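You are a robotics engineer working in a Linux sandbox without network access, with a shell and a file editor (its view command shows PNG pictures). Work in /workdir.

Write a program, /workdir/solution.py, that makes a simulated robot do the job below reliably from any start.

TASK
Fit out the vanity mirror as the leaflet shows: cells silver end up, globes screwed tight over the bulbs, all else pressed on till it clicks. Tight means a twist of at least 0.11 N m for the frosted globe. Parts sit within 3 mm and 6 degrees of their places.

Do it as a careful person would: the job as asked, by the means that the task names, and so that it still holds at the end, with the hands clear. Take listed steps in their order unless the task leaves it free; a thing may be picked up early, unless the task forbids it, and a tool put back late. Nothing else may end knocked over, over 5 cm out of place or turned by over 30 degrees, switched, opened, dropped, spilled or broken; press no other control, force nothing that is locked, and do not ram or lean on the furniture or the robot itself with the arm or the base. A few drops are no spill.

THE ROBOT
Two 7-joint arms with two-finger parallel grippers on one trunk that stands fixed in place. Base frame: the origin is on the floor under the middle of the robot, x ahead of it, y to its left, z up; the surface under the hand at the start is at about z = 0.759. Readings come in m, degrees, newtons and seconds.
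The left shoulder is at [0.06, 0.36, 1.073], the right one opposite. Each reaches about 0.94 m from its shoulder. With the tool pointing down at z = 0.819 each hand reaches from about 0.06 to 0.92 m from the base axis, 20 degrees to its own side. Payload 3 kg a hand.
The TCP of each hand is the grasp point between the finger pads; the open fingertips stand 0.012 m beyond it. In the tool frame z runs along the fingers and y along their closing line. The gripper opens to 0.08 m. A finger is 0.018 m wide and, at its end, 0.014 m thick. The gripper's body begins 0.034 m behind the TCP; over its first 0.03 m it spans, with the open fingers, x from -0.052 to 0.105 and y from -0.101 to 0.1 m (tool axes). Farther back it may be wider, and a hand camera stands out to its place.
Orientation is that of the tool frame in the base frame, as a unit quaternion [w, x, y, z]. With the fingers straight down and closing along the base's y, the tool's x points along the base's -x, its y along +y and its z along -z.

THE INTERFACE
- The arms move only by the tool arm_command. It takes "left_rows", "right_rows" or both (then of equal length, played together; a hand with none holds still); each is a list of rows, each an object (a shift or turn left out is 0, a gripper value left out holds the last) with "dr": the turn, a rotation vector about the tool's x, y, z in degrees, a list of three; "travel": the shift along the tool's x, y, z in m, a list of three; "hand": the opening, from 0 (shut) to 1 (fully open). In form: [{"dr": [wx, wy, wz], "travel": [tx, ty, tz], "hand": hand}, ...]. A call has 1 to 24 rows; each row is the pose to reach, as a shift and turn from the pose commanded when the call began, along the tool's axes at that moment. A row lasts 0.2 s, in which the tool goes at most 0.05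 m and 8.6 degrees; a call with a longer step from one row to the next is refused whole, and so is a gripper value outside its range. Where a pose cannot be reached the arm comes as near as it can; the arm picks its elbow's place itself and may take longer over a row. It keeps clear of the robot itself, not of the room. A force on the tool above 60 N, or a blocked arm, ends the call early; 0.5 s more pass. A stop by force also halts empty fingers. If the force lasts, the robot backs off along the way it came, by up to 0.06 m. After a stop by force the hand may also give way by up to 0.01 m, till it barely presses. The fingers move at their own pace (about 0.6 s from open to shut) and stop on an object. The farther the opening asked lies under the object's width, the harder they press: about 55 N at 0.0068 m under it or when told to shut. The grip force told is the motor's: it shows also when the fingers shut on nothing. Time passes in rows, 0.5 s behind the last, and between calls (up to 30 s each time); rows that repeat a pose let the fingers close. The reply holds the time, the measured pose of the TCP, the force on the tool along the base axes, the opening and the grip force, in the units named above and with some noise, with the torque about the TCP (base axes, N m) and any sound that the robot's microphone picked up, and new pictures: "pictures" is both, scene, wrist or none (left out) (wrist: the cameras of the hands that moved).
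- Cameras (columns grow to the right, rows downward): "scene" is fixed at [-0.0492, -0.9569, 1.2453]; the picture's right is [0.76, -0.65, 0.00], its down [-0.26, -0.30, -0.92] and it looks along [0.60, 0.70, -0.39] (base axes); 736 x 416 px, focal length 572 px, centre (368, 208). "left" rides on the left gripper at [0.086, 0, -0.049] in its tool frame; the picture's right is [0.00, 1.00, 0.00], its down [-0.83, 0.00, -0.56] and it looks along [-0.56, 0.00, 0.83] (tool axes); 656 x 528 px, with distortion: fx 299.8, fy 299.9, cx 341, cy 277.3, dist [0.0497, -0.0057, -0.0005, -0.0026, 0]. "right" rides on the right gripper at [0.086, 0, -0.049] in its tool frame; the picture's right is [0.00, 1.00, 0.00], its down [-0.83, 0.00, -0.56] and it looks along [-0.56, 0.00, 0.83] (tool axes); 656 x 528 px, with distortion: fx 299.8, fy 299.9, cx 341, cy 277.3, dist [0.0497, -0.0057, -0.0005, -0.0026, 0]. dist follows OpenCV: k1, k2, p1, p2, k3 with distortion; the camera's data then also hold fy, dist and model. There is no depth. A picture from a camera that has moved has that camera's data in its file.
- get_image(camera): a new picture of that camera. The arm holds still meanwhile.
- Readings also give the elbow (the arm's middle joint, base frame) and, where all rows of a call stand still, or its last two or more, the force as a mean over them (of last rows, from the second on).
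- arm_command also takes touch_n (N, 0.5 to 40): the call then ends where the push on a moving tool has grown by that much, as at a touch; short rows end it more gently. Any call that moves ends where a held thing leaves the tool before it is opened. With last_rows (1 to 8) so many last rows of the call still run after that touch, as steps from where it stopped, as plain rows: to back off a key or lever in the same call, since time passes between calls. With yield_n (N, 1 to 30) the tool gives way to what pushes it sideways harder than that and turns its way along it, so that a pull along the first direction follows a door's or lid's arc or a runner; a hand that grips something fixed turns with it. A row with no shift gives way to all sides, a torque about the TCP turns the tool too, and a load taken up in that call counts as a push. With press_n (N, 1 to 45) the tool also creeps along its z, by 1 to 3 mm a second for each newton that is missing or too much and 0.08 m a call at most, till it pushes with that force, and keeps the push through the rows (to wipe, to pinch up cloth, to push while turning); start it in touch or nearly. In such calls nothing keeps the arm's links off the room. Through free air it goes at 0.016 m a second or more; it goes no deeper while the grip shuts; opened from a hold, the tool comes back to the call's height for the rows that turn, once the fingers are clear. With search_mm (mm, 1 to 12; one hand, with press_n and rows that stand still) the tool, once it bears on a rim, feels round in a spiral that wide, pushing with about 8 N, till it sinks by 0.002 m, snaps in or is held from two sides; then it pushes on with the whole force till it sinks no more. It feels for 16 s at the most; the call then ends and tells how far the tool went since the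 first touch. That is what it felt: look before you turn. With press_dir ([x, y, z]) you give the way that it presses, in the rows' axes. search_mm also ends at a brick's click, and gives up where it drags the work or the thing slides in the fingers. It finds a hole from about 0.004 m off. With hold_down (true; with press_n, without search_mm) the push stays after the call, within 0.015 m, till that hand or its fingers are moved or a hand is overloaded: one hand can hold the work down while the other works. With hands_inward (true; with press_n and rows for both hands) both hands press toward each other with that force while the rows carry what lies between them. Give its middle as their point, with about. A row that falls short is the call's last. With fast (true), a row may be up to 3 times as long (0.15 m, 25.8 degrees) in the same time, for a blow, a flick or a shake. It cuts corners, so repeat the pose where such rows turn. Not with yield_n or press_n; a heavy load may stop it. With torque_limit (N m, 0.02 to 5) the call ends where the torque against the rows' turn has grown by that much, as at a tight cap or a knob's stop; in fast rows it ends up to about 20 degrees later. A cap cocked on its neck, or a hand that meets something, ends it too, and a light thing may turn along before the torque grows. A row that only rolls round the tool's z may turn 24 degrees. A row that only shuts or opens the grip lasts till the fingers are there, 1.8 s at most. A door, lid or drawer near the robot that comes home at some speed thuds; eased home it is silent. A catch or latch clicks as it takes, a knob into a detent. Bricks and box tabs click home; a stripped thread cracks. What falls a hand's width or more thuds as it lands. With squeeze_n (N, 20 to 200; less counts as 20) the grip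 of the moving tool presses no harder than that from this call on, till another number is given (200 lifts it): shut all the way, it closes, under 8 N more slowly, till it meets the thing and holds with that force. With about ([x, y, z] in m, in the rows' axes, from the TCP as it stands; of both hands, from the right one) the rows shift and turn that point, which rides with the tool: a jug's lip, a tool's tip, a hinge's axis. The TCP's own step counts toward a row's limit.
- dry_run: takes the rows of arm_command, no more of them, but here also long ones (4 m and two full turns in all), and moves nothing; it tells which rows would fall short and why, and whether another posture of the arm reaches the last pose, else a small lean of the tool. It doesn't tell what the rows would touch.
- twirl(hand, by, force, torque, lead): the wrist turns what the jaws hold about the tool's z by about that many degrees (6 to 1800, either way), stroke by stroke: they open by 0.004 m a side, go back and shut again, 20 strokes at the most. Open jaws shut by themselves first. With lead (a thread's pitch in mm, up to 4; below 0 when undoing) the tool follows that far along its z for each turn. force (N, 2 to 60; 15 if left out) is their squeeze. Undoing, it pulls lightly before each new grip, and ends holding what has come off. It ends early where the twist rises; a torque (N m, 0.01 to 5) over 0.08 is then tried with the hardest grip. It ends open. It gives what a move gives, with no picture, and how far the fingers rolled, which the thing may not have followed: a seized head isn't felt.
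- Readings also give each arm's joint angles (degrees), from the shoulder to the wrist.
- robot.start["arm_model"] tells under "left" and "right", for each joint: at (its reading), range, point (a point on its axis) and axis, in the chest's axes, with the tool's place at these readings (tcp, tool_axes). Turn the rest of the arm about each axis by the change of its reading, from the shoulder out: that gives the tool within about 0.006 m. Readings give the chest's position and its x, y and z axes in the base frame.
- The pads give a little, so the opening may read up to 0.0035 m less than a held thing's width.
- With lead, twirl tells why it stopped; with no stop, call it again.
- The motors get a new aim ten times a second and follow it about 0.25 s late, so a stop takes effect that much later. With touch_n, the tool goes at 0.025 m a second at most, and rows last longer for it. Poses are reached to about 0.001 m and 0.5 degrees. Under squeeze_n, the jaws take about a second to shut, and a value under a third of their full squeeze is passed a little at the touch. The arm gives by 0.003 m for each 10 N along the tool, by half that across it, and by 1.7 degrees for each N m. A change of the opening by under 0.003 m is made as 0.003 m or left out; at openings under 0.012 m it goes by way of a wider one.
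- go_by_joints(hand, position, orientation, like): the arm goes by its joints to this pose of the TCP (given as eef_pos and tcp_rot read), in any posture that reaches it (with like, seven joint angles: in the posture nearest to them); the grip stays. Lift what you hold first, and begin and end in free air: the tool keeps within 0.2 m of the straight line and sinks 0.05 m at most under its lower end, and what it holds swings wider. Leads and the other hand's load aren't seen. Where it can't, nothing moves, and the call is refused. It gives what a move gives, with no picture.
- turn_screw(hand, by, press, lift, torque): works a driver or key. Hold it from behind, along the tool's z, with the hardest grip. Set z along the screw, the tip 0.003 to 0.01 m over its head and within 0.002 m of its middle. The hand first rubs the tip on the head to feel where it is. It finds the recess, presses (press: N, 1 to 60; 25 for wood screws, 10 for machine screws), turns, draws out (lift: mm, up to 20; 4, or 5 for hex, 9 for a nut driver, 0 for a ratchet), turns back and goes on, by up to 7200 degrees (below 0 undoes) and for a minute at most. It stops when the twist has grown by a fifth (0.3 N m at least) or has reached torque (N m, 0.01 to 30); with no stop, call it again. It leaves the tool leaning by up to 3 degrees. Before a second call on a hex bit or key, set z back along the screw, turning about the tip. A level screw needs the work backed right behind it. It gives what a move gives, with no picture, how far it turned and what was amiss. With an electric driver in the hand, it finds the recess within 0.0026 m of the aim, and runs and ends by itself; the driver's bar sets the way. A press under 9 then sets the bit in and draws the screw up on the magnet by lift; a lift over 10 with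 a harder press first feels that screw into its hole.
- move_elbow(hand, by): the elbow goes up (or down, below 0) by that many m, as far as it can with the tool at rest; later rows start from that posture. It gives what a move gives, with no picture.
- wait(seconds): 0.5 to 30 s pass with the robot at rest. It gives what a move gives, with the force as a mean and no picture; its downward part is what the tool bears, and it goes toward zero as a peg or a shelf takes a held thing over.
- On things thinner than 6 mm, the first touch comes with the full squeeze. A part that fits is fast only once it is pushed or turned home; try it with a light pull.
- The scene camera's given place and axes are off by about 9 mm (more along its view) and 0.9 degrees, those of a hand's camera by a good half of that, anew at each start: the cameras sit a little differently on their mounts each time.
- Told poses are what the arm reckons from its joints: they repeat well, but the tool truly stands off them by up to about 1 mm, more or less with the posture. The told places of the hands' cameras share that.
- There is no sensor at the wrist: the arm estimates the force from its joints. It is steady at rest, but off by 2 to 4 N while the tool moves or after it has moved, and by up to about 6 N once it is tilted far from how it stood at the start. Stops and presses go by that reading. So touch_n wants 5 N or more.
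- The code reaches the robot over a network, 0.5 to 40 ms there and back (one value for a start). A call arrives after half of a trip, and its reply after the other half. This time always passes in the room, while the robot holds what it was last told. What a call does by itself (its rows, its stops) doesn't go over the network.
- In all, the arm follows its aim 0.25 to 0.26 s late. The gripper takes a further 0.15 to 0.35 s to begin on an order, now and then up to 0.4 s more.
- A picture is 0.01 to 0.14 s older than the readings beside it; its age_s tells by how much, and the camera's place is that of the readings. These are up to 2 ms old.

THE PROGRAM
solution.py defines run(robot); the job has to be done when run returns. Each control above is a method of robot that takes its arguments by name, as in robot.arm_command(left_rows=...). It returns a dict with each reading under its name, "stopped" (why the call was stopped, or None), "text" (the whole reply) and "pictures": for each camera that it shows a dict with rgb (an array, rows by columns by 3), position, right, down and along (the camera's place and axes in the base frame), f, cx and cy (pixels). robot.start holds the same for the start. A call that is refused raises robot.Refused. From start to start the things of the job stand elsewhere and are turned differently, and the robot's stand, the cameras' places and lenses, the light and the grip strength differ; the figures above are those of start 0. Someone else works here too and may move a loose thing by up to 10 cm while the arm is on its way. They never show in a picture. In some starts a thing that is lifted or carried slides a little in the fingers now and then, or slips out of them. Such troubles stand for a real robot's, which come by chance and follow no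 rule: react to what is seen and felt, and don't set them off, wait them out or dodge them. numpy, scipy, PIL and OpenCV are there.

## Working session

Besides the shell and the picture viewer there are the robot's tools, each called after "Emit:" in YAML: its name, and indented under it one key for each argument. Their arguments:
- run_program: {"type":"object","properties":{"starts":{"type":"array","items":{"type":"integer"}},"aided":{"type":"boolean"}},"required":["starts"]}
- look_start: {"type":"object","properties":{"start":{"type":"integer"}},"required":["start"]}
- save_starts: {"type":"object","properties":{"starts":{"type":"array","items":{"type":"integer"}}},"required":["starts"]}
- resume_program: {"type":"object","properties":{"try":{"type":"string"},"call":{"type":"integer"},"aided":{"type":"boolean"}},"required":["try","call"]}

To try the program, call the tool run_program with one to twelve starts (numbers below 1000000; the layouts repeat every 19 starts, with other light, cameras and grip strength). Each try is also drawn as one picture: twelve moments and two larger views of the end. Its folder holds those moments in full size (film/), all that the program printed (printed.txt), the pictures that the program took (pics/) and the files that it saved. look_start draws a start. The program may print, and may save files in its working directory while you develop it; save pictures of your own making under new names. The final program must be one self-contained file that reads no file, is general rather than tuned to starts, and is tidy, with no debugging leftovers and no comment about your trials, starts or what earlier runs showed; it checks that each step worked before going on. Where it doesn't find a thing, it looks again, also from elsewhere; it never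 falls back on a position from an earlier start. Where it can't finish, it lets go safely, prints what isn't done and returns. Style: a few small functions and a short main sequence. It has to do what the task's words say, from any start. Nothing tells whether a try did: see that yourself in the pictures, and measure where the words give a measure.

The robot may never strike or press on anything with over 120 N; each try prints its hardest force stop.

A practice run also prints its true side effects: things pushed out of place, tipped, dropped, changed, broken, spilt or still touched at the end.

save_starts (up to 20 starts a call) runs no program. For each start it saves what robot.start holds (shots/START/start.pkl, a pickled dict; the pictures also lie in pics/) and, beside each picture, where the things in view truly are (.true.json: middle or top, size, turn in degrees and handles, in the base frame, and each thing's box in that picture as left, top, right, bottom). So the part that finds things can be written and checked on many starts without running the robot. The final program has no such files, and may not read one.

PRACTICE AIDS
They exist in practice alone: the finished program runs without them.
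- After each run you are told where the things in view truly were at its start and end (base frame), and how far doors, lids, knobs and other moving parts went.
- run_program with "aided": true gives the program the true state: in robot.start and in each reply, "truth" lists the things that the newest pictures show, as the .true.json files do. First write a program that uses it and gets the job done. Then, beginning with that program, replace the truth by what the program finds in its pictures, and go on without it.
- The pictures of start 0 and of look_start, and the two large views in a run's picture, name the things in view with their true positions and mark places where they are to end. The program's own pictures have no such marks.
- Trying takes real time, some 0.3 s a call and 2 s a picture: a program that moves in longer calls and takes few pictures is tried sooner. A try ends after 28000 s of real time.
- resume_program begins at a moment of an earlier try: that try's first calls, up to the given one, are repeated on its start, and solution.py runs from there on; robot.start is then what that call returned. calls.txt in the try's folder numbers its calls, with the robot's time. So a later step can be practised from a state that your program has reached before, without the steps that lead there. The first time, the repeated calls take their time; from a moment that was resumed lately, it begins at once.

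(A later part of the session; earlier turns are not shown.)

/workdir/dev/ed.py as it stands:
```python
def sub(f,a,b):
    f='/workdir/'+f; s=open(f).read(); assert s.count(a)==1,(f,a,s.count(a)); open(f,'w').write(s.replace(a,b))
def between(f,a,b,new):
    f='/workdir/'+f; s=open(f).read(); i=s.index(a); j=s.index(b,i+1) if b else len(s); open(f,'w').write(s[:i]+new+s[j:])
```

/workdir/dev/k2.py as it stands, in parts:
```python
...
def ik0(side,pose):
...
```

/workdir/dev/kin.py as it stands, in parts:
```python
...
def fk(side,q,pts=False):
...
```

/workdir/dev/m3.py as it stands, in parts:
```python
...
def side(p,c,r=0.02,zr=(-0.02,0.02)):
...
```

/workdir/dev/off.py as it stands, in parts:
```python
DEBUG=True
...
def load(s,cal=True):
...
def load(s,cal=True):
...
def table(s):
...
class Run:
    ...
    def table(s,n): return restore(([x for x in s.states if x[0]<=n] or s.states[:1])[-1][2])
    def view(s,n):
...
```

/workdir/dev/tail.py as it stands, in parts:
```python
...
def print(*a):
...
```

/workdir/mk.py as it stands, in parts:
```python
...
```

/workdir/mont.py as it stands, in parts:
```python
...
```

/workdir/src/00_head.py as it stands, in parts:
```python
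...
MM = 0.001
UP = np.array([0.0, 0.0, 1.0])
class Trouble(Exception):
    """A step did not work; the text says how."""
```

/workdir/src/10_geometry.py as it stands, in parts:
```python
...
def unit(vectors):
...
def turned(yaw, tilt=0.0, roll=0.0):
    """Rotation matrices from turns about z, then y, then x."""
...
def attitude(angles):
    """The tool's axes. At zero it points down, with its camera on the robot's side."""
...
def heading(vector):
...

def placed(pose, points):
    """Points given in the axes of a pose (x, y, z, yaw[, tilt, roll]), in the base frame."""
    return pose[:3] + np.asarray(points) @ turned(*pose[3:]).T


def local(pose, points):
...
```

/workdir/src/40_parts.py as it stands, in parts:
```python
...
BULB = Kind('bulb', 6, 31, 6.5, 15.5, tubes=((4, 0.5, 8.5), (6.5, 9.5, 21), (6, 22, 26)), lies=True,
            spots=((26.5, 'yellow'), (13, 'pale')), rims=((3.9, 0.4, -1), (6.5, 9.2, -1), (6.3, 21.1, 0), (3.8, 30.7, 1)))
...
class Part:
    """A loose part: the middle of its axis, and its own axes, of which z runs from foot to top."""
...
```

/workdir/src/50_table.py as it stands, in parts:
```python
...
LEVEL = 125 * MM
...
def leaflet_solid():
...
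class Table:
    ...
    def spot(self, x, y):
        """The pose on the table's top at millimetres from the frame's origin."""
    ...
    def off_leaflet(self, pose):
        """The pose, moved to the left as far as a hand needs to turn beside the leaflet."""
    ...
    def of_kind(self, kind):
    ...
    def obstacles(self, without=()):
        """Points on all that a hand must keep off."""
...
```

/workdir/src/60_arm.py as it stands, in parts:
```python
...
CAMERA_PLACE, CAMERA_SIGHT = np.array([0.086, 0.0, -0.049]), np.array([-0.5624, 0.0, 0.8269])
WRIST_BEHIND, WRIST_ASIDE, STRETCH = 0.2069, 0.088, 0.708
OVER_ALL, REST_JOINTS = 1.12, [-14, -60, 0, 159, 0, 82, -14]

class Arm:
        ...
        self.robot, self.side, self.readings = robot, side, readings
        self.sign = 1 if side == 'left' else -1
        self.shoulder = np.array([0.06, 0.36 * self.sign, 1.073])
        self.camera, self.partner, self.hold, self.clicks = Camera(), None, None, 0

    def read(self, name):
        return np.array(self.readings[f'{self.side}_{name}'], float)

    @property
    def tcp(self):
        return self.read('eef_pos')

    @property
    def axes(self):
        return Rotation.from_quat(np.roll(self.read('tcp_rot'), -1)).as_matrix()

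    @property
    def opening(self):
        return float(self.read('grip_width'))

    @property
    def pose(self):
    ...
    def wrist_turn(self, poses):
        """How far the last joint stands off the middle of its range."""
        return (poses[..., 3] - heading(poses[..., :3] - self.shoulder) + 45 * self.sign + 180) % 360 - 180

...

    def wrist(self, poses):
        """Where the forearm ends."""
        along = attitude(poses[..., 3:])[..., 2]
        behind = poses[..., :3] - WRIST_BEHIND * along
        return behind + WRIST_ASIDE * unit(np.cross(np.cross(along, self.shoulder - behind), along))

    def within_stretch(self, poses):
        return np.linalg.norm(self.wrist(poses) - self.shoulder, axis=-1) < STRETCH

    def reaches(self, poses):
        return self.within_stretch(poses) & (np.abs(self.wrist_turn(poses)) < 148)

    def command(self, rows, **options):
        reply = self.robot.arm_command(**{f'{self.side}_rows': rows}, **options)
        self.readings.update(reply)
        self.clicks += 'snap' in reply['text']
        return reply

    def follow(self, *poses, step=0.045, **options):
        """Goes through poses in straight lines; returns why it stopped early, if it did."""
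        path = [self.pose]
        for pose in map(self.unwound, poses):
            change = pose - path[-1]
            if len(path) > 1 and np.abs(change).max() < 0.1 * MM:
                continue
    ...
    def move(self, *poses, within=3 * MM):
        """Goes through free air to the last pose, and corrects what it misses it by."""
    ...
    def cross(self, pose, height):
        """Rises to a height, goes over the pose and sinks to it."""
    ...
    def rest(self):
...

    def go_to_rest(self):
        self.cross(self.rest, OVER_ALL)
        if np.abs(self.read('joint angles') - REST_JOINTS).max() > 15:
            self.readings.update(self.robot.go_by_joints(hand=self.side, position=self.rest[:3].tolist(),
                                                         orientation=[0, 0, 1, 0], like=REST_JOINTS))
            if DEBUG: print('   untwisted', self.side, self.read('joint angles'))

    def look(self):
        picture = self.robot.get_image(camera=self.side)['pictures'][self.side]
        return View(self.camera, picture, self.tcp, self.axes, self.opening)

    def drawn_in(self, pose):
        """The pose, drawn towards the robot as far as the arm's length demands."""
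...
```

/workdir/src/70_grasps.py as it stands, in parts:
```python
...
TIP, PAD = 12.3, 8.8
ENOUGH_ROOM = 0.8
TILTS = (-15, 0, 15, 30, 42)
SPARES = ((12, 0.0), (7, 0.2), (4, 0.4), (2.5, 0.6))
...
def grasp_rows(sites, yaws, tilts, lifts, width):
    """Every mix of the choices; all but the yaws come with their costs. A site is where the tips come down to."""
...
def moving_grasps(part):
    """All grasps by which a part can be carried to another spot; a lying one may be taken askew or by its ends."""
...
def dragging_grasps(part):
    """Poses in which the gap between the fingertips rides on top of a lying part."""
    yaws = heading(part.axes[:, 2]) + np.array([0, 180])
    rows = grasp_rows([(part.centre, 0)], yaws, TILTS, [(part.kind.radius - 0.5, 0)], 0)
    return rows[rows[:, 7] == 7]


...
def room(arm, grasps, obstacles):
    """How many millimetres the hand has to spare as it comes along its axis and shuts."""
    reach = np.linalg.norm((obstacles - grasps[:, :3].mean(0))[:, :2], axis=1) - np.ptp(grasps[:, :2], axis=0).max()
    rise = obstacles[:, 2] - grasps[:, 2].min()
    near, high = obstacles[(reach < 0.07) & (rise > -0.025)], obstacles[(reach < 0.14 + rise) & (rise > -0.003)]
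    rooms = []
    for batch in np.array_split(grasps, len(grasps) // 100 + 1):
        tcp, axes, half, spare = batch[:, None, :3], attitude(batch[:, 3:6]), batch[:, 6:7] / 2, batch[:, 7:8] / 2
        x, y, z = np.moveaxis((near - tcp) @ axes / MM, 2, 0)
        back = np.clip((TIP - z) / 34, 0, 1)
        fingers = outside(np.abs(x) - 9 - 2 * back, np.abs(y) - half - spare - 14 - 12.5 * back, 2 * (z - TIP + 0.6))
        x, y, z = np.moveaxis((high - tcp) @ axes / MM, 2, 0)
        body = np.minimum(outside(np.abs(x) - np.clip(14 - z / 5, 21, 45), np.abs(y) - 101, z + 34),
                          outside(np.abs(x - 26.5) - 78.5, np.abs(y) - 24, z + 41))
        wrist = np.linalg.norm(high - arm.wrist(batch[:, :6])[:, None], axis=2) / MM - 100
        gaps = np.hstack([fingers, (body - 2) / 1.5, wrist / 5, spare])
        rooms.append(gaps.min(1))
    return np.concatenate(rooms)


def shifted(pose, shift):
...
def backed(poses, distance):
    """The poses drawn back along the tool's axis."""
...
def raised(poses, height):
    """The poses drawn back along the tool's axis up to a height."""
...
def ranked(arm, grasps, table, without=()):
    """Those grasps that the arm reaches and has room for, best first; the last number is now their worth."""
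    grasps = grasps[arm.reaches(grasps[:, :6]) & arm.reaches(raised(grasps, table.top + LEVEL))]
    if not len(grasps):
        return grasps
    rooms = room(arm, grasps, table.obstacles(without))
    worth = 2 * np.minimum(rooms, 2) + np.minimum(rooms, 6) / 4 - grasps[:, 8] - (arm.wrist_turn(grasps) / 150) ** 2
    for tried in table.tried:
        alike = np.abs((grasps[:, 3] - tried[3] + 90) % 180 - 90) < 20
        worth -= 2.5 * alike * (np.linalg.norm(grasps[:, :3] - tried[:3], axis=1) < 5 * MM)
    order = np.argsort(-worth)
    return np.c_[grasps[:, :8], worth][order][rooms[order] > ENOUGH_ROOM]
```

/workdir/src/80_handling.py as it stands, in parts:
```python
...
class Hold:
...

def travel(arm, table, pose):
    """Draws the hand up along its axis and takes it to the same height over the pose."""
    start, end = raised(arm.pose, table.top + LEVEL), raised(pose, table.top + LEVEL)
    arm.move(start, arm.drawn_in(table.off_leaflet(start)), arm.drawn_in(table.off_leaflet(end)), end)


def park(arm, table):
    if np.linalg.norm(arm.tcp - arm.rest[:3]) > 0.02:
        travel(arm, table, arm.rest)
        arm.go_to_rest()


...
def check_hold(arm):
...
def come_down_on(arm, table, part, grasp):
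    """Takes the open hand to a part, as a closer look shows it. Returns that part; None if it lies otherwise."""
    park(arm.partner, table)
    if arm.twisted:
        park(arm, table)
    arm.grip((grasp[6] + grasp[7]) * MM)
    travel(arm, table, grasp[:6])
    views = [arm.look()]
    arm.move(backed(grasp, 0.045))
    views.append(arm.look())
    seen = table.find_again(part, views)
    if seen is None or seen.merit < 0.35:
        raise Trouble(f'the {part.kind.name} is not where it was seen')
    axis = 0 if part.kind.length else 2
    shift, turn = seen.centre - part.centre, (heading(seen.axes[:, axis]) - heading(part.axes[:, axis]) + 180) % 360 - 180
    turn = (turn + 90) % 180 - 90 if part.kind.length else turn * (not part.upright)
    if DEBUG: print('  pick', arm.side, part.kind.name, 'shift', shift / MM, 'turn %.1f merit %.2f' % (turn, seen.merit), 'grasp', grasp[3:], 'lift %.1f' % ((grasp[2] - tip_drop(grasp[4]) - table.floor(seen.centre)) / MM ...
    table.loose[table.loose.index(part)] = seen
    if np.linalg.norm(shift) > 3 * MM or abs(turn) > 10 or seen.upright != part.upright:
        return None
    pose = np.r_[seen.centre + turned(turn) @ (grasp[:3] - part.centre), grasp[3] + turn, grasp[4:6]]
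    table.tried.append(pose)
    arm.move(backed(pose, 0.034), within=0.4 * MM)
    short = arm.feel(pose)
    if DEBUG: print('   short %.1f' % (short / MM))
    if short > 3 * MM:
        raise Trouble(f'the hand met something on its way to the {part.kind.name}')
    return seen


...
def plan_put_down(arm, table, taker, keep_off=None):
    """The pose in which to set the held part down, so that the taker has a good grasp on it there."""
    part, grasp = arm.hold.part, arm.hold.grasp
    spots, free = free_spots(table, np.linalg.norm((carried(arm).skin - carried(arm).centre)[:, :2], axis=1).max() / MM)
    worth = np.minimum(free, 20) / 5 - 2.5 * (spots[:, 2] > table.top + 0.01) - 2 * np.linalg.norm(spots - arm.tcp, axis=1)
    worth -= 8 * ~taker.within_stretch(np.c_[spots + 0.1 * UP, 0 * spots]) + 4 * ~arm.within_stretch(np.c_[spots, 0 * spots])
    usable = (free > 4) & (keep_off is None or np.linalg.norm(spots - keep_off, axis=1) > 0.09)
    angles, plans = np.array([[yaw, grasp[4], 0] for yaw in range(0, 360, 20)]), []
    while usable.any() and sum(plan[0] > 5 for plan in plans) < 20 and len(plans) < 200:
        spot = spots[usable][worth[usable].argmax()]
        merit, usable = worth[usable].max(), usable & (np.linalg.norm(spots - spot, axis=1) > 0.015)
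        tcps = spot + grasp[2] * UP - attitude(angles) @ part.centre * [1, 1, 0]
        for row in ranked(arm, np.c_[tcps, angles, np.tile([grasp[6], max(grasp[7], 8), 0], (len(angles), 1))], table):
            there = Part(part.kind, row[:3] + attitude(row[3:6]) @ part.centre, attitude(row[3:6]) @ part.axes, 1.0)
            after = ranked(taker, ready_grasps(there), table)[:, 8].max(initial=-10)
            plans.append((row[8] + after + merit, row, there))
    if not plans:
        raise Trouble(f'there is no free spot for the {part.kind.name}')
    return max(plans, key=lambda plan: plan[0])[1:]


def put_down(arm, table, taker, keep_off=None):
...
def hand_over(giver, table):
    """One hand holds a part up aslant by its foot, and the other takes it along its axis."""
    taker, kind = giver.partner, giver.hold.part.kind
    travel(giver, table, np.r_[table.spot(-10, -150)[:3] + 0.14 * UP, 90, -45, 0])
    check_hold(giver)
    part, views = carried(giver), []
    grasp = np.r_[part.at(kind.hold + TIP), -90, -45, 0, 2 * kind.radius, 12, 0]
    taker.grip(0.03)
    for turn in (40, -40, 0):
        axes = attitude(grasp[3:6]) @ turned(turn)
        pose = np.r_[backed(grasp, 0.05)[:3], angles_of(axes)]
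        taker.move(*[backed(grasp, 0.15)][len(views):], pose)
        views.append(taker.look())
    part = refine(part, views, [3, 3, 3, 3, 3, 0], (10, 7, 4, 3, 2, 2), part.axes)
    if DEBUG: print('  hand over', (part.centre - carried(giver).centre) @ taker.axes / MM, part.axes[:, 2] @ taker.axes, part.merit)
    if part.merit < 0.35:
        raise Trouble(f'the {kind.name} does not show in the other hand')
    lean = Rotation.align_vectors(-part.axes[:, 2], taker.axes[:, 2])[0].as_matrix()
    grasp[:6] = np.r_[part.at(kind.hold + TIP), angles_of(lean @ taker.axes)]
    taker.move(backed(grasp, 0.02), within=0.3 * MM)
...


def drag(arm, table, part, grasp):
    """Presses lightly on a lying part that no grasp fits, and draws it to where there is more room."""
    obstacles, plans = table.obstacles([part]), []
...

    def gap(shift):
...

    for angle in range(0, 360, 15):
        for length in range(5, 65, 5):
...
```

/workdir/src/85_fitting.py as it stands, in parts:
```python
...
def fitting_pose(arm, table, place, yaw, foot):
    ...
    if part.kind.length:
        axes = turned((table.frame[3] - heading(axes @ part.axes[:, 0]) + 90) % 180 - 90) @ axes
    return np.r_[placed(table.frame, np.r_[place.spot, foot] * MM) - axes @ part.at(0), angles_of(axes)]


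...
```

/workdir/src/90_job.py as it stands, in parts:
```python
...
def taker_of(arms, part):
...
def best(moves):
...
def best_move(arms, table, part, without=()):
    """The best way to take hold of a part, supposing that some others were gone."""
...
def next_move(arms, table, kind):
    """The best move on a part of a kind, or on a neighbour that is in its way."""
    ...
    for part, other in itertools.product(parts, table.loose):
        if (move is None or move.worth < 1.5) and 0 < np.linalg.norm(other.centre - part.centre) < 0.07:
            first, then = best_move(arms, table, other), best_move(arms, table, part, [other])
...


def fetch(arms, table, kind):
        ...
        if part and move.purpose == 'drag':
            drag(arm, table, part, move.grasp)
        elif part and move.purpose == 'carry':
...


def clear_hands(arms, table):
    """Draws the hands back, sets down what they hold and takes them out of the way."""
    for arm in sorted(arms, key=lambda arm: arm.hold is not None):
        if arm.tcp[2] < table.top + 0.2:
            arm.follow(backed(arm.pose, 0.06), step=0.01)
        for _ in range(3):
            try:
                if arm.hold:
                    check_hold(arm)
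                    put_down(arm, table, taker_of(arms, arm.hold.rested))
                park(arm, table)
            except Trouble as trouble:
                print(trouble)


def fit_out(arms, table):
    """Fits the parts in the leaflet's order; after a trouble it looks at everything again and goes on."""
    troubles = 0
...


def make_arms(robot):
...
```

```bash
cd /workdir && cat > dev/u17.py <<'E'
exec(open('/workdir/dev/off.py').read())
np.set_printoptions(precision=1)
class Rb: start={}
arms=make_arms(Rb)
r=Run('020_start41'); t=r.table(732); b=t.of_kind(BULB)[0]
print('leaflet',local(t.frame,t.leaflet[:3])/MM,t.leaflet[3]-t.frame[3],[local(t.frame,c.centre)/MM for c in t.clutter], 'bulb in leaflet',local(t.leaflet,b.centre)/MM)
yaws=heading(b.axes[:,2])+np.arange(0,360,30); g=grasp_rows([(b.centre,0)],yaws,TILTS,[(6,0)],0); g=g[g[:,7]==7]
for a in arms:
    ok=a.reaches(g[:,:6]); ok2=a.reaches(raised(g,t.top+LEVEL)); rm=room(a,g,t.obstacles([b])); rl=room(a,g,placed(t.leaflet,leaflet_solid()))
    print(a.side)
    for i in range(0,len(g),5): print('%4.0f'%g[i,3],' '.join('%s%s%5.1f/%5.1f'%('R' if ok[j] else '-','R' if ok2[j] else '-',rm[j],rl[j]) for j in range(i,i+5)))
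E
python dev/u17.py
```

```text
leaflet [ -69.9 -516.8  -33. ] 0.7310745937276213 [array([ 218. , -147.8,   16.5]), array([ 227. , -308.2,   -0.7]), array([ 227.2, -407.7,    0.3])] bulb in leaflet [194.1  29.2   5.2]
left
-112 --  2.2/  3.5 -- -9.5/ -9.5 ---30.6/-30.6 ---31.1/-31.1 ---29.5/-29.5
 -82 -- -8.9/ -7.9 ---27.4/-27.4 ---23.4/-23.4 ---14.0/-14.0 ---10.4/-10.4
 -52 ---24.6/-24.6 ---25.3/-25.3 -- -8.9/ -7.6 ---12.2/ -5.1 ---13.0/  2.1
 -22 ---29.6/-29.6 ---11.8/-11.8 -- -2.2/ -2.2 -- -3.7/  3.5 ---12.3/  3.5
   8 ---31.0/-31.0 ---16.9/-16.9 --  1.2/  1.2 -- -0.8/  3.5 -- -8.1/  3.5
  38 ---31.3/-31.3 ---16.1/-16.1 --  0.0/  0.0 -- -0.7/  3.5 -- -8.4/  3.5
  68 ---30.6/-30.6 -- -9.5/ -9.5 --  2.2/  3.5 -- -3.2/  3.5 ---12.1/  3.5
  98 ---23.4/-23.4 ---27.4/-27.4 -- -8.9/ -7.9 ---12.2/  3.5 ---13.3/  3.5
 128 -- -8.9/ -7.6 ---25.3/-25.3 ---24.6/-24.6 -R-14.1/-14.1 RR -7.8/ -7.8
 158 -- -2.2/ -2.2 ---11.8/-11.8 ---29.6/-29.6 -R-31.3/-31.3 -R-30.3/-30.3
 188 ---14.9/  2.6 -- -3.3/ -3.3 ---31.0/-31.0 ---30.8/-30.8 ---30.0/-30.0
 218 ---15.3/  3.5 -- -4.5/ -4.5 ---31.3/-31.3 ---31.1/-31.1 ---31.1/-31.1
right
-112 -- -8.5/ -8.5 ---14.7/-14.7 ---30.6/-30.6 -R-31.1/-31.1 -R-29.5/-29.5
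 -82 RR -8.9/ -8.2 RR-27.4/-27.4 RR-23.4/-23.4 RR-16.3/-16.3 RR-13.1/-13.1
 -52 RR-24.6/-24.6 RR-25.3/-25.3 RR-17.4/-17.4 RR-12.2/-10.3 RR-13.0/ -2.8
 -22 RR-29.6/-29.6 RR-14.7/-14.7 RR-16.2/-16.2 RR -6.0/ -6.0 RR-12.3/  3.3
   8 RR-31.0/-31.0 RR-16.9/-16.9 RR-13.0/-13.0 RR -3.4/ -3.4 RR -8.1/  3.5
  38 RR-31.3/-31.3 RR-16.1/-16.1 RR-10.1/-10.1 RR -0.7/ -0.5 RR -8.4/  3.5
  68 RR-30.6/-30.6 RR-14.7/-14.7 RR -8.5/ -8.5 RR -3.2/  0.3 RR-12.1/  3.5
  98 RR-23.4/-23.4 RR-27.4/-27.4 RR -8.9/ -8.2 RR-12.2/ -1.9 RR-13.3/  3.0
 128 RR-17.4/-17.4 RR-25.3/-25.3 RR-24.6/-24.6 RR-14.1/-14.1 RR -7.8/ -7.8
 158 RR-16.2/-16.2 RR-14.7/-14.7 RR-29.6/-29.6 RR-31.3/-31.3 RR-30.3/-30.3
 188 RR-14.9/-13.0 RR-14.7/-14.7 R--31.0/-31.0 R--30.8/-30.8 R--30.0/-30.0
 218 ---15.3/-10.1 ---14.7/-14.7 ---31.3/-31.3 ---31.1/-31.1 ---31.1/-31.1
```

```bash
cd /workdir && ls runs/019_start40/film | tr '\n' ' '; python - <<'E'
import cv2,glob,numpy as np
F=sorted(glob.glob('/workdir/runs/019_start40/film/*.png')); ims=[cv2.imread(f) for f in F]; print([i.shape for i in ims][:14:6])
ims=[cv2.resize(i,(480,270),interpolation=cv2.INTER_AREA) for i in ims[:12]]
cv2.imwrite('/workdir/v/a.png',np.vstack([np.hstack(ims[i:i+3]) for i in (3,6,9)]))
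E
```

```text
00_0s.png 01_45s.png 02_84s.png 03_160s.png 04_232s.png 05_327s.png 06_452s.png 07_633s.png 08_835s.png 09_1035s.png 10_1220s.png 11_1424s.png [(400, 640, 3), (400, 640, 3)]
```

View /workdir/v/a.png

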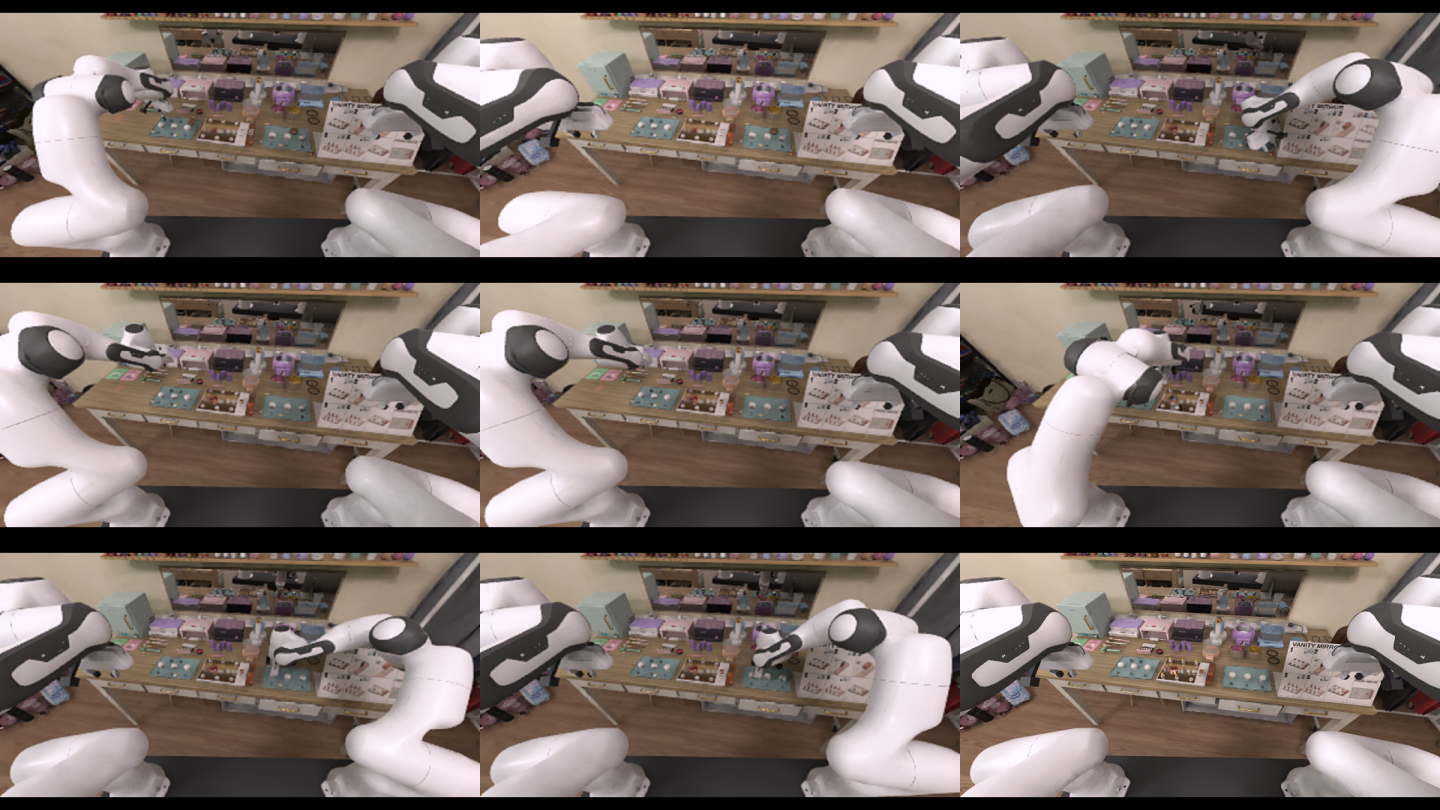

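```bash
cd /workdir && python - <<'E'
exec(open('/workdir/dev/ed.py').read())
sub('src/70_grasps.py',"axis=2) / MM - 100","axis=2) / MM - 80")
sub('src/70_grasps.py',"""    yaws = heading(part.axes[:, 2]) + np.array([0, 180])
    rows = grasp_rows([(part.centre, 0)], yaws, TILTS, [(part.kind.radius - 0.5, 0)], 0)
    return rows""","""    yaws, lifts = heading(part.axes[:, 2]) + np.array([0, 180]), [(part.kind.radius - 0.5, 0)]
    rows = np.vstack([grasp_rows([(part.centre, abs(askew) / 20)], yaws + askew, range(-15, 41, 5), lifts, 0)
                      for askew in range(-30, 31, 10)])
    return rows""")
E
cat > dev/u17.py <<'E'
exec(open('/workdir/dev/off.py').read())
np.set_printoptions(precision=1)
class Rb: start={}
arms=make_arms(Rb)
r=Run(sys.argv[1]); t=r.table(int(sys.argv[2]))
for b in t.of_kind(BULB):
    m=best_move(arms,t,b); print(local(t.frame,b.centre)/MM, m and (m.worth,m.purpose,m.arm.side,m.grasp[3:]))
E
python dev/u17.py 020_start41 732; python dev/u17.py 017_start0 755; python mk.py 019_start41:704 troubles=1 upto=12
```

```text
[ 123.8 -485.1  -27.8] (np.float64(-5.463255149047756), 'drag', 'right', array([58.1, 30. ,  0. ,  0. ,  7. ,  2. ]))
[  -0.6 -199.   -26.5] None
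built 1519 lines
```

```bash
cd /workdir && sed -i 's/part.centre) < 0.07:/part.centre) < 0.1:/' src/90_job.py && cat >> dev/u17.py <<'E'
t0=time.time(); m=next_move(arms,t,BULB); print('next',m.part.kind.name,m.worth,m.purpose,m.arm.side,m.grasp[3:],time.time()-t0)
E
python dev/u17.py 017_start0 755 2>&1 | tail -2;  python mk.py 019_start41:704 troubles=1 upto=12
```

```text
  File "<string>", line 1388, in next_move
Trouble: no bulb can be taken
built 1519 lines
```

Emit:
resume_program:
  try: "019_start41"
  call: 704

```text
start 41: the program ran to its end; ended at 1372 s after 88 calls; force stops 0; side effects: none; picture: runs/021_start41/film.png
truly, at the start (base frame, m): vanity mirror frame middle [0.487, 0.065, 0.782], turned -103.0 degrees; battery cell middle [0.676, 0.441, 0.792], turned 157.0 degrees; battery cell middle [0.655, 0.332, 0.792], turned 31.0 degrees; small bulb middle [0.556, -0.153, 0.768], turned 167.0 degrees; small bulb middle [0.488, 0.288, 0.773], turned 92.0 degrees; small bulb middle [0.503, -0.395, 0.768], turned -111.0 degrees; small bulb middle [0.505, 0.357, 0.773], turned 47.0 degrees; small bulb middle [0.375, -0.101, 0.768], turned -173.0 degrees; frosted globe middle [0.599, 0.451, 0.786], turned -105.0 degrees; frosted globe middle [0.443, -0.179, 0.786], turned -103.0 degrees; frosted globe middle [0.578, 0.373, 0.786], turned -105.0 degrees; frosted globe middle [0.515, -0.192, 0.786], turned 99.0 degrees; frosted globe middle [0.557, 0.296, 0.786], turned -105.0 degrees; frosted globe middle [0.406, -0.335, 0.786], turned -103.0 degrees; battery cover middle [0.617, 0.28, 0.779], turned -105.0 degrees; dimmer knob middle [0.371, -0.215, 0.775], turned -50.0 degrees
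truly, at the end (base frame, m): vanity mirror frame middle [0.486, 0.066, 0.782], turned -103.0 degrees; small bulb middle [0.447, 0.198, 0.801], turned -81.0 degrees; small bulb middle [0.581, 0.166, 0.801], turned -100.0 degrees; small bulb middle [0.545, 0.014, 0.801], turned -119.0 degrees; small bulb middle [0.404, -0.157, 0.773], turned 52.0 degrees; small bulb middle [0.429, 0.122, 0.801], turned -70.0 degrees; small bulb middle [0.563, 0.09, 0.801], turned 147.0 degrees; frosted globe middle [0.598, 0.45, 0.786], turned -104.0 degrees; frosted globe middle [0.443, -0.179, 0.786], turned -103.0 degrees; frosted globe middle [0.578, 0.372, 0.786], turned -104.0 degrees; frosted globe middle [0.515, -0.192, 0.786], turned 99.0 degrees; frosted globe middle [0.558, 0.295, 0.786], turned -105.0 degrees; frosted globe middle [0.406, -0.335, 0.786], turned -103.0 degrees; battery cover middle [0.455, -0.063, 0.808], turned -103.0 degrees; dimmer knob middle [0.468, -0.011, 0.793], turned -10.0 degrees; magnifying mirror middle [0.505, 0.144, 0.792], turned -34.0 degrees
truly, parts that move: brush washer disc turns from 0 (shut) to 360 (open) degrees: 0 at the start, 0 to 0 on the way, 0 at the end; pencil drawer slides from 0 (shut) to 343 (open) mm: 0 at the start, 0 to 0 on the way, 0 at the end; brush washer button slides from 0 (shut) to 4 (open) mm: -0 at the start, -0 to -0 on the way, -0 at the end
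[768] the right arm was stopped: it fell short | [769] the right arm was stopped: it fell short | [770] the right arm was stopped: it fell short | [771] the right arm was stopped: it fell short | [773] the left arm was stopped: it fell short | [774] the left arm was stopped: it fell short | [775] the left arm was stopped: it fell short | [792] END fitted 10 calls 792 looks 16
```

```bash
cd /workdir && cut -c1-250 runs/021_start41/log.txt | head -24; grep joints runs/019_start41/log.txt | tail -3;  python - <<'E'
import pickle,numpy as np
np.set_printoptions(precision=3,suppress=True)
L=pickle.load(open('/workdir/runs/021_start41/log.pkl','rb'))
for l in L['looks'][:8]: print(l['n'],l['side'],l['p'],l['w'])
E
```

```text
  LOOSE [('glo', 0.96, 14, -290), ('glo', 0.92, 15, -450), ('glo', 0.91, 20, 358), ('glo', 0.89, 18, 278), ('glo', 0.89, 87, -285), ('glo', 0.89, 17, 198), ('bul', 0.77, 123, -485)]
PLACE 10 bulb (-69, -78) t 1199.2
 move right bulb lying [ 123.  -485.4  -27.1] worth -4.8 drag
    [704] mark
  pick right bulb shift [-1.1 -0.3  0. ] turn 0.3 merit 0.79 grasp [59.1 30.   0.   0.   7.   2.7] lift 11.9
   short 0.3
  drag [ 12.2 -21.8   0. ] -0.22027774218245177 18.633266874061803
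 move right bulb lying [ 138.9 -504.4  -27.1] worth -4.0 carry
    [715] mark
  pick right bulb shift [-6.1  2.1 -0.2] turn -0.7 merit 0.82 grasp [ 9.5 30.   0.  31.8  4.  -4. ] lift 3.9
 move right bulb lying [ 132.5 -503.8  -27.3] worth -3.5 carry
    [720] mark
  pick right bulb shift [0.2 0.4 0.3] turn 0.4 merit 0.82 grasp [68.8 30.   0.  12.9  7.  -3.5] lift 5.7
   short 0.7
 move right bulb lying [  52.6 -404.2  -22. ] worth 7.7 fit
    [736] mark
   untwisted right [-13.4 -59.9  -0.5 158.5  -0.5  81.4 -13.7]
  pick right bulb shift [ 0.1 -0.1  0.5] turn -0.1 merit 0.71 grasp [-80.    0.    0.   13.   12.    4.7] lift 1.0
   short 0.3
  hand over [ 0.3  0.3 -0.9] [-0.  0. -1.] 0.5978835978835979
    [768] ['right hand out of reach, approached as far as the arm can: row 9 (row 9: joint 6, 7 at its end (1 is at the shoulder); short by 0.004 m and 1.0 degrees)']
the right arm was stopped: it fell short
    [769] ['right hand out of reach, approached as far as the arm can: row 3 (row 3: joint 6, 7 at its end (1 is at the shoulder); short by 0.012 m and 5.0 degrees)']
the right arm was stopped: it fell short
   joints [ -9.   18.2   8.3 134.3  -3.   42.7   4.5]
   joints [-13.5 -60.3  -0.4 158.7  -0.4  81.3 -13.9]
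   joints [ -9.9   7.9  24.5 157.5 -11.5  15.7  -4.4]
708 right [ 0.533 -0.345  0.886] 0.0074
710 right [ 0.516 -0.376  0.828] 0.0074
718 right [ 0.573 -0.407  0.887] 0.0355
720 right [ 0.535 -0.414  0.821] 0.0355
723 right [ 0.531 -0.359  0.887] 0.0204
725 right [ 0.519 -0.394  0.822] 0.0204
743 right [ 0.454 -0.289  0.887] 0.0247
745 right [ 0.453 -0.289  0.826] 0.0247
```

```bash
cd /workdir && python - <<'E'
exec(open('/workdir/dev/ed.py').read())
between('src/60_arm.py',"    def wrist(self","    def command(",'''    def wrist(self, poses):
        """Where the forearm ends while the elbow is up."""
        along = attitude(poses[..., 3:])[..., 2]
        behind = poses[..., :3] - WRIST_BEHIND * along
        forearm = behind - self.shoulder
        for _ in range(4):
            line = behind - WRIST_ASIDE * unit(np.cross(np.cross(along, forearm), along)) - self.shoulder
            length = np.linalg.norm(line, axis=-1, keepdims=True)
            fold = np.arccos(np.minimum((length ** 2 + FOREARM ** 2 - UPPER_ARM ** 2) / (2 * FOREARM * length), 1))
            slope = np.arcsin(line[..., 2:] / length) - fold - np.radians(CROOK)
            forearm = unit(line * [1, 1, 0]) * np.cos(slope) + UP * np.sin(slope)
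        return self.shoulder + line

    def within_stretch(self, poses):
        return np.linalg.norm(self.wrist(poses) - self.shoulder, axis=-1) < STRETCH

    def reaches(self, poses):
        """Whether the arm is long enough, and neither the forearm's roll nor the last joint is near its end."""
        aside = ((self.wrist(poses) - poses[..., :3])[..., None, :] @ attitude(poses[..., 3:]))[..., 0, :]
        turn = self.wrist_turn(poses)
        roll = wrapped(heading(aside) + 45 * self.sign - turn)
        return self.within_stretch(poses) & (np.maximum(np.abs(turn), np.abs(turn + roll)) < 148) & (np.abs(roll) < 75)

''')
sub('src/60_arm.py',"WRIST_BEHIND, WRIST_ASIDE, STRETCH = 0.2069, 0.088, 0.708\n","UPPER_ARM, FOREARM, CROOK, STRETCH = 0.3266, 0.3928, 12.1, 0.708\nWRIST_BEHIND, WRIST_ASIDE = 0.2069, 0.088\n")
sub('src/60_arm.py',"return (poses[..., 3] - heading(poses[..., :3] - self.shoulder) + 45 * self.sign + 180) % 360 - 180","return wrapped(poses[..., 3] - heading(poses[..., :3] - self.shoulder) + 45 * self.sign)")
sub('src/10_geometry.py',"def placed(",'''def wrapped(angle, period=360):
    return (angle + period / 2) % period - period / 2


def placed(''')
sub('src/70_grasps.py',"np.abs((grasps[:, 3] - tried[3] + 90) % 180 - 90)","np.abs(wrapped(grasps[:, 3] - tried[3], 180))")
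sub('src/80_handling.py',"(heading(seen.axes[:, axis]) - heading(part.axes[:, axis]) + 180) % 360 - 180","wrapped(heading(seen.axes[:, axis]) - heading(part.axes[:, axis]))")
sub('src/80_handling.py',"(turn + 90) % 180 - 90 if","wrapped(turn, 180) if")
sub('src/85_fitting.py',"turned((table.frame[3] - heading(axes @ part.axes[:, 0]) + 90) % 180 - 90)","turned(wrapped(table.frame[3] - heading(axes @ part.axes[:, 0]), 180))")
between('src/60_arm.py',"    def go_to_rest","    def look(",'''    def swing_to(self, position):
        """Goes by the joints to a place high over the table, with the tool down and the elbow up."""
        try:
            self.readings.update(self.robot.go_by_joints(hand=self.side, position=position.tolist(),
                                                         orientation=[0, 0, 1, 0], like=REST_JOINTS))
        except self.robot.Refused as refusal:
            raise Trouble(f'the {self.side} arm cannot change its posture: {refusal}') from refusal

    def go_to_rest(self):
        self.cross(self.rest, OVER_ALL)
        if np.abs(self.read('joint angles') - REST_JOINTS).max() > 15:
            self.swing_to(self.rest[:3])

''')
between('src/80_handling.py',"def travel(","def park(",'''def travel(arm, table, pose):
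    """Draws the hand up along its axis and takes it, pointing down, to the same height over the pose."""
    start, end = raised(arm.pose, table.top + LEVEL), raised(pose, table.top + LEVEL)
    arm.move(start, *(arm.drawn_in(table.off_leaflet(each) * [1, 1, 1, 1, 0, 0]) for each in (start, end)), end)


''')
between('src/90_job.py',"def clear_hands(","def fit_out(",'''def clear_hands(arms, table):
    """Draws the hands back, sets down what they hold and takes them out of the way."""
    for arm, attempt in itertools.product(sorted(arms, key=lambda arm: arm.hold is not None), range(4)):
        try:
            if arm.tcp[2] < table.top + 0.2:
                arm.follow(backed(arm.pose, 0.06), step=0.01)
            if attempt > 1 and not arm.resting:
                arm.swing_to(arm.drawn_in(np.r_[table.spot(0, 100 * arm.sign - 120)[:2], OVER_ALL, 0, 0, 0])[:3])
            if arm.hold:
                check_hold(arm)
                put_down(arm, table, taker_of(arms, arm.hold.rested))
            park(arm, table)
        except Trouble as trouble:
            print(trouble)


''')
sub('src/80_handling.py',"if np.linalg.norm(arm.tcp - arm.rest[:3]) > 0.02:","if not arm.resting:")
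sub('src/60_arm.py',"""    @property
    def twisted""","""    @property
    def resting(self):
        return np.linalg.norm(self.tcp - self.rest[:3]) < 0.02

    @property
    def twisted""")
sub('src/80_handling.py',"def drag(arm, table, part, grasp):","def drag(arm, table, part, grasp, judge):")
sub('src/80_handling.py',"and draws it to where there is more room.","and draws it to the spot that the judge likes best.")
between('src/80_handling.py',"    for angle in range(0, 360, 15):","    if not plans:\n        raise Trouble(f'the {part.kind.name} is hemmed",'''    def free(shift):
        hand = ranked(arm, shifted(np.r_[arm.pose, grasp[6:]], shift + MM * UP)[None], table, [part])
        return len(hand) and gap(shift) > min(gap(0), 2) - 0.7 and local(table.frame, part.centre + shift)[0] > -0.12

    for way in turned(heading(part.axes[:, 2]) + np.arange(0, 360, 22.5))[:, :, 0]:
        for shift in list(itertools.takewhile(free, np.arange(5, 65, 5)[:, None] * way * MM))[::-6]:
            worth = judge(Part(part.kind, part.centre + 0.8 * shift, part.axes, 1.0))
            plans.append((worth + min(gap(shift), 20) / 20 + 10 * np.linalg.norm(shift), shift))
''')
sub('src/90_job.py',"drag(arm, table, part, move.grasp)","drag(arm, table, part, move.grasp, lambda there: getattr(best_move(arms, table, there, [part]), 'worth', -20))")
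sub('src/80_handling.py',"""    if DEBUG: print('  hand over',""","""    if DEBUG: print('  hand over', giver.read('joint angles').round(), taker.read('joint angles').round(),""")
E
cat > dev/k3.py <<'E'
exec(open('/workdir/dev/k2.py').read().split('for x,y in')[0])
class Rb: start={}
arms=make_arms(Rb); rng=np.random.default_rng(0)
for k in range(14):
    a=arms[k%2]; pose=np.array([rng.uniform(.37,.72),rng.uniform(-.1,.5)*a.sign,.78,rng.uniform(-180,180),rng.choice([-15,15,30,42]),0])
    q,c=ik0(a.side,pose); aside=(a.wrist(pose)-pose[:3])@attitude(pose[3:]); turn=a.wrist_turn(pose); roll=wrapped(heading(aside)+45*a.sign-turn)
    print(a.side[0],pose[:2]*100,pose[3:5],q,'true turn %.0f model %.0f roll %.0f'%(wrapped(q[6]+45)*a.sign,turn+roll,roll),'werr %.0f'%(np.linalg.norm(fk(a.side,q,True)[4]-a.wrist(pose))*1e3),a.reaches(pose))
E
python dev/k3.py; python dev/u17.py 020_start41 732
cat > dev/u18.py <<'E'
exec(open('/workdir/dev/off.py').read())
np.set_printoptions(precision=1)
class Rb: start={}
arms=make_arms(Rb)
t=Run('017_start0').table(755); b=t.of_kind(BULB)[0]; print(heading(b.axes[:,2])-t.frame[3],local(t.frame,t.trays[1][:3])/MM)
g=dragging_grasps(b); print(room(arms[0],g,t.obstacles(t.loose)).max()); g=moving_grasps(b); r=room(arms[0],g,t.obstacles(t.loose)); print(r.max(),g[r.argmax()])
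E
python dev/u18.py
```

```text
l [59.  6.] [-165.  -15.] [  27.   41.    0.  102.   13.   49. -148.] true turn -103 model -103 roll -12 werr 0 True
r [ 65. -45.] [ 38. -15.] [ -7.  35.   0. 119.  36.  19. -79.] true turn 34 model 35 roll 33 werr 2 True
l [63. 23.] [157.  15.] [  16.   33.    0.  127.   22.    5. -209.] true turn -164 model -175 roll -30 werr 17 False
r [ 37. -41.] [-168.   42.] [ -15.   10.    0.  166. -210.   38.    3.] true turn -48 model 312 roll 155 werr 0 False
l [63.  1.] [131. -15.] [  33.   51.    0.   82.   -5.   61. -193.] true turn -148 model -148 roll 4 werr 0 False
r [ 47. -15.] [-170.   30.] [  23.   24.    0.  135. -143.   10.  -26.] true turn -19 model -29 roll -148 werr 16 False
l [41. 30.] [53. 15.] [  9.  14.   0. 155.  37.  23.  27.] true turn 72 model 72 roll -36 werr 1 True
r [ 50. -50.] [173.  30.] [ -23.   30.    0.  153.  -15.  -33. -182.] true turn 137 model 304 roll 159 werr 175 False
l [61. 29.] [68. 30.] [  1.  35.   0. 114.  38.  49.  39.] true turn 84 model 84 roll -37 werr 0 True
r [ 42. -33.] [ 9. 15.] [  4.  15.   0. 152.  -3.  28.  -2.] true turn -43 model -43 roll -3 werr 0 True
l [48. 19.] [140. -15.] [  23.   23.    0.  135.   -7.   36. -190.] true turn -145 model -145 roll 7 werr 0 False
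r [ 50. -24.] [-64.  42.] [  4.  28.   0. 131.  51.  53.  25.] true turn -70 model -70 roll 54 werr 0 True
l [58. 10.] [-39.  15.] [ 27.  38.   0. 107.  -4.  49.  -9.] true turn 36 model 36 roll 4 werr 0 True
r [ 45. -27.] [-150.   42.] [  -0.   40.    0.  161.  -23.  -61. -192.] true turn 147 model 308 roll 155 werr 174 False
[ 123.8 -485.1  -27.8] None
-4.920300905488754 [  15.6 -345.4  -33. ]
-9.22576629989888
-0.048042374822660605 [  0.6  -0.    0.8 268.5  15.    0.   31.    4.    3. ]Traceback (most recent call last):
  File "/workdir/dev/u17.py", line 8, in <module>
    t0=time.time(); m=next_move(arms,t,BULB); print('next',m.part.kind.name,m.worth,m.purpose,m.arm.side,m.grasp[3:],time.time()-t0)
                      ~~~~~~~~~^^^^^^^^^^^^^
  File "<string>", line 1415, in next_move
Trouble: no bulb can be taken
```

```bash
cd /workdir && cat > dev/u18.py <<'E'
exec(open('/workdir/dev/k2.py').read().split('for x,y in')[0])
np.set_printoptions(precision=1)
class Rb: start={}
arms=make_arms(Rb); a=arms[1]
t=Run('020_start41').table(732); b=t.of_kind(BULB)[0]
g=dragging_grasps(b); r=room(a,g,t.obstacles([b]))
for i in np.argsort(-r)[:8]:
    pose=g[i,:6]; aside=(a.wrist(pose)-pose[:3])@attitude(pose[3:]); turn=a.wrist_turn(pose); roll=wrapped(heading(aside)+45*a.sign-turn)
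    print(pose[3:5],'%.1f'%r[i],a.reaches(pose),'roll %.0f'%roll,local(t.leaflet,a.wrist(pose))/MM,ik0('right',pose)[0].round())
E
python dev/u18.py
```

```text
[48.1 30. ] -0.1 True roll -30 [180.3  75.1 245.9] [  2.  25.   0. 131. -28.  50. -23.]
[58.1 35. ] -0.2 True roll -38 [177.   91.4 241.7] [  4.  26.   0. 130. -36.  52. -25.]
[58.1 30. ] -0.7 True roll -36 [168.6  75.5 244.8] [  2.  24.   0. 133. -35.  47. -27.]
[38.1 30. ] -0.7 True roll -23 [191.6  71.8 247. ] [  1.  26.   0. 129. -22.  52. -19.]
[48.1 35. ] -2.2 True roll -31 [191.1  90.  242.7] [  3.  27.   0. 128. -29.  56. -22.]
[68.1 30. ] -3.2 True roll -43 [157.2  72.9 243.7] [  2.  23.   0. 135. -42.  43. -30.]
[38.1 25. ] -3.3 True roll -22 [178.2  58.7 248.4] [ -0.  24.   0. 132. -21.  46. -21.]
[48.1 25. ] -3.6 True roll -28 [169.1  60.5 247.3] [  0.  23.   0. 134. -27.  44. -25.]
```

```bash
cd /workdir && python - <<'E'
exec(open('/workdir/dev/ed.py').read())
sub('src/70_grasps.py',"ENOUGH_ROOM = 0.8\n","ROOMS, ROOM_WORTHS = (-1.5, 0.8, 2, 6), (-8, 1.8, 4.5, 5.5)\n")
sub('src/70_grasps.py',"2 * np.minimum(rooms, 2) + np.minimum(rooms, 6) / 4 -","np.interp(rooms, ROOMS, ROOM_WORTHS) -")
sub('src/70_grasps.py',"> ENOUGH_ROOM]","> ROOMS[0]]")
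E
python dev/u17.py 020_start41 732; python dev/u17.py 017_start0 755; python mk.py troubles=6
```

```text
[ 123.8 -485.1  -27.8] (np.float64(-7.062472060506835), 'carry', 'right', array([-6.9, 30. ,  0. , 32.5, 12. , -7.1]))
next bulb -7.062472060506835 carry right [-6.9 30.   0.  32.5 12.  -7.1] 0.9143950939178467
[  -0.6 -199.   -26.5] (np.float64(-9.955000814055994), 'carry', 'left', array([268.5,  15. ,   0. ,  31. ,   7. , -10. ]))
next globe -6.8183725751167445 carry left [280.    0.    0.   37.8  12.    5.5] 6.761244535446167
built 1547 lines
```

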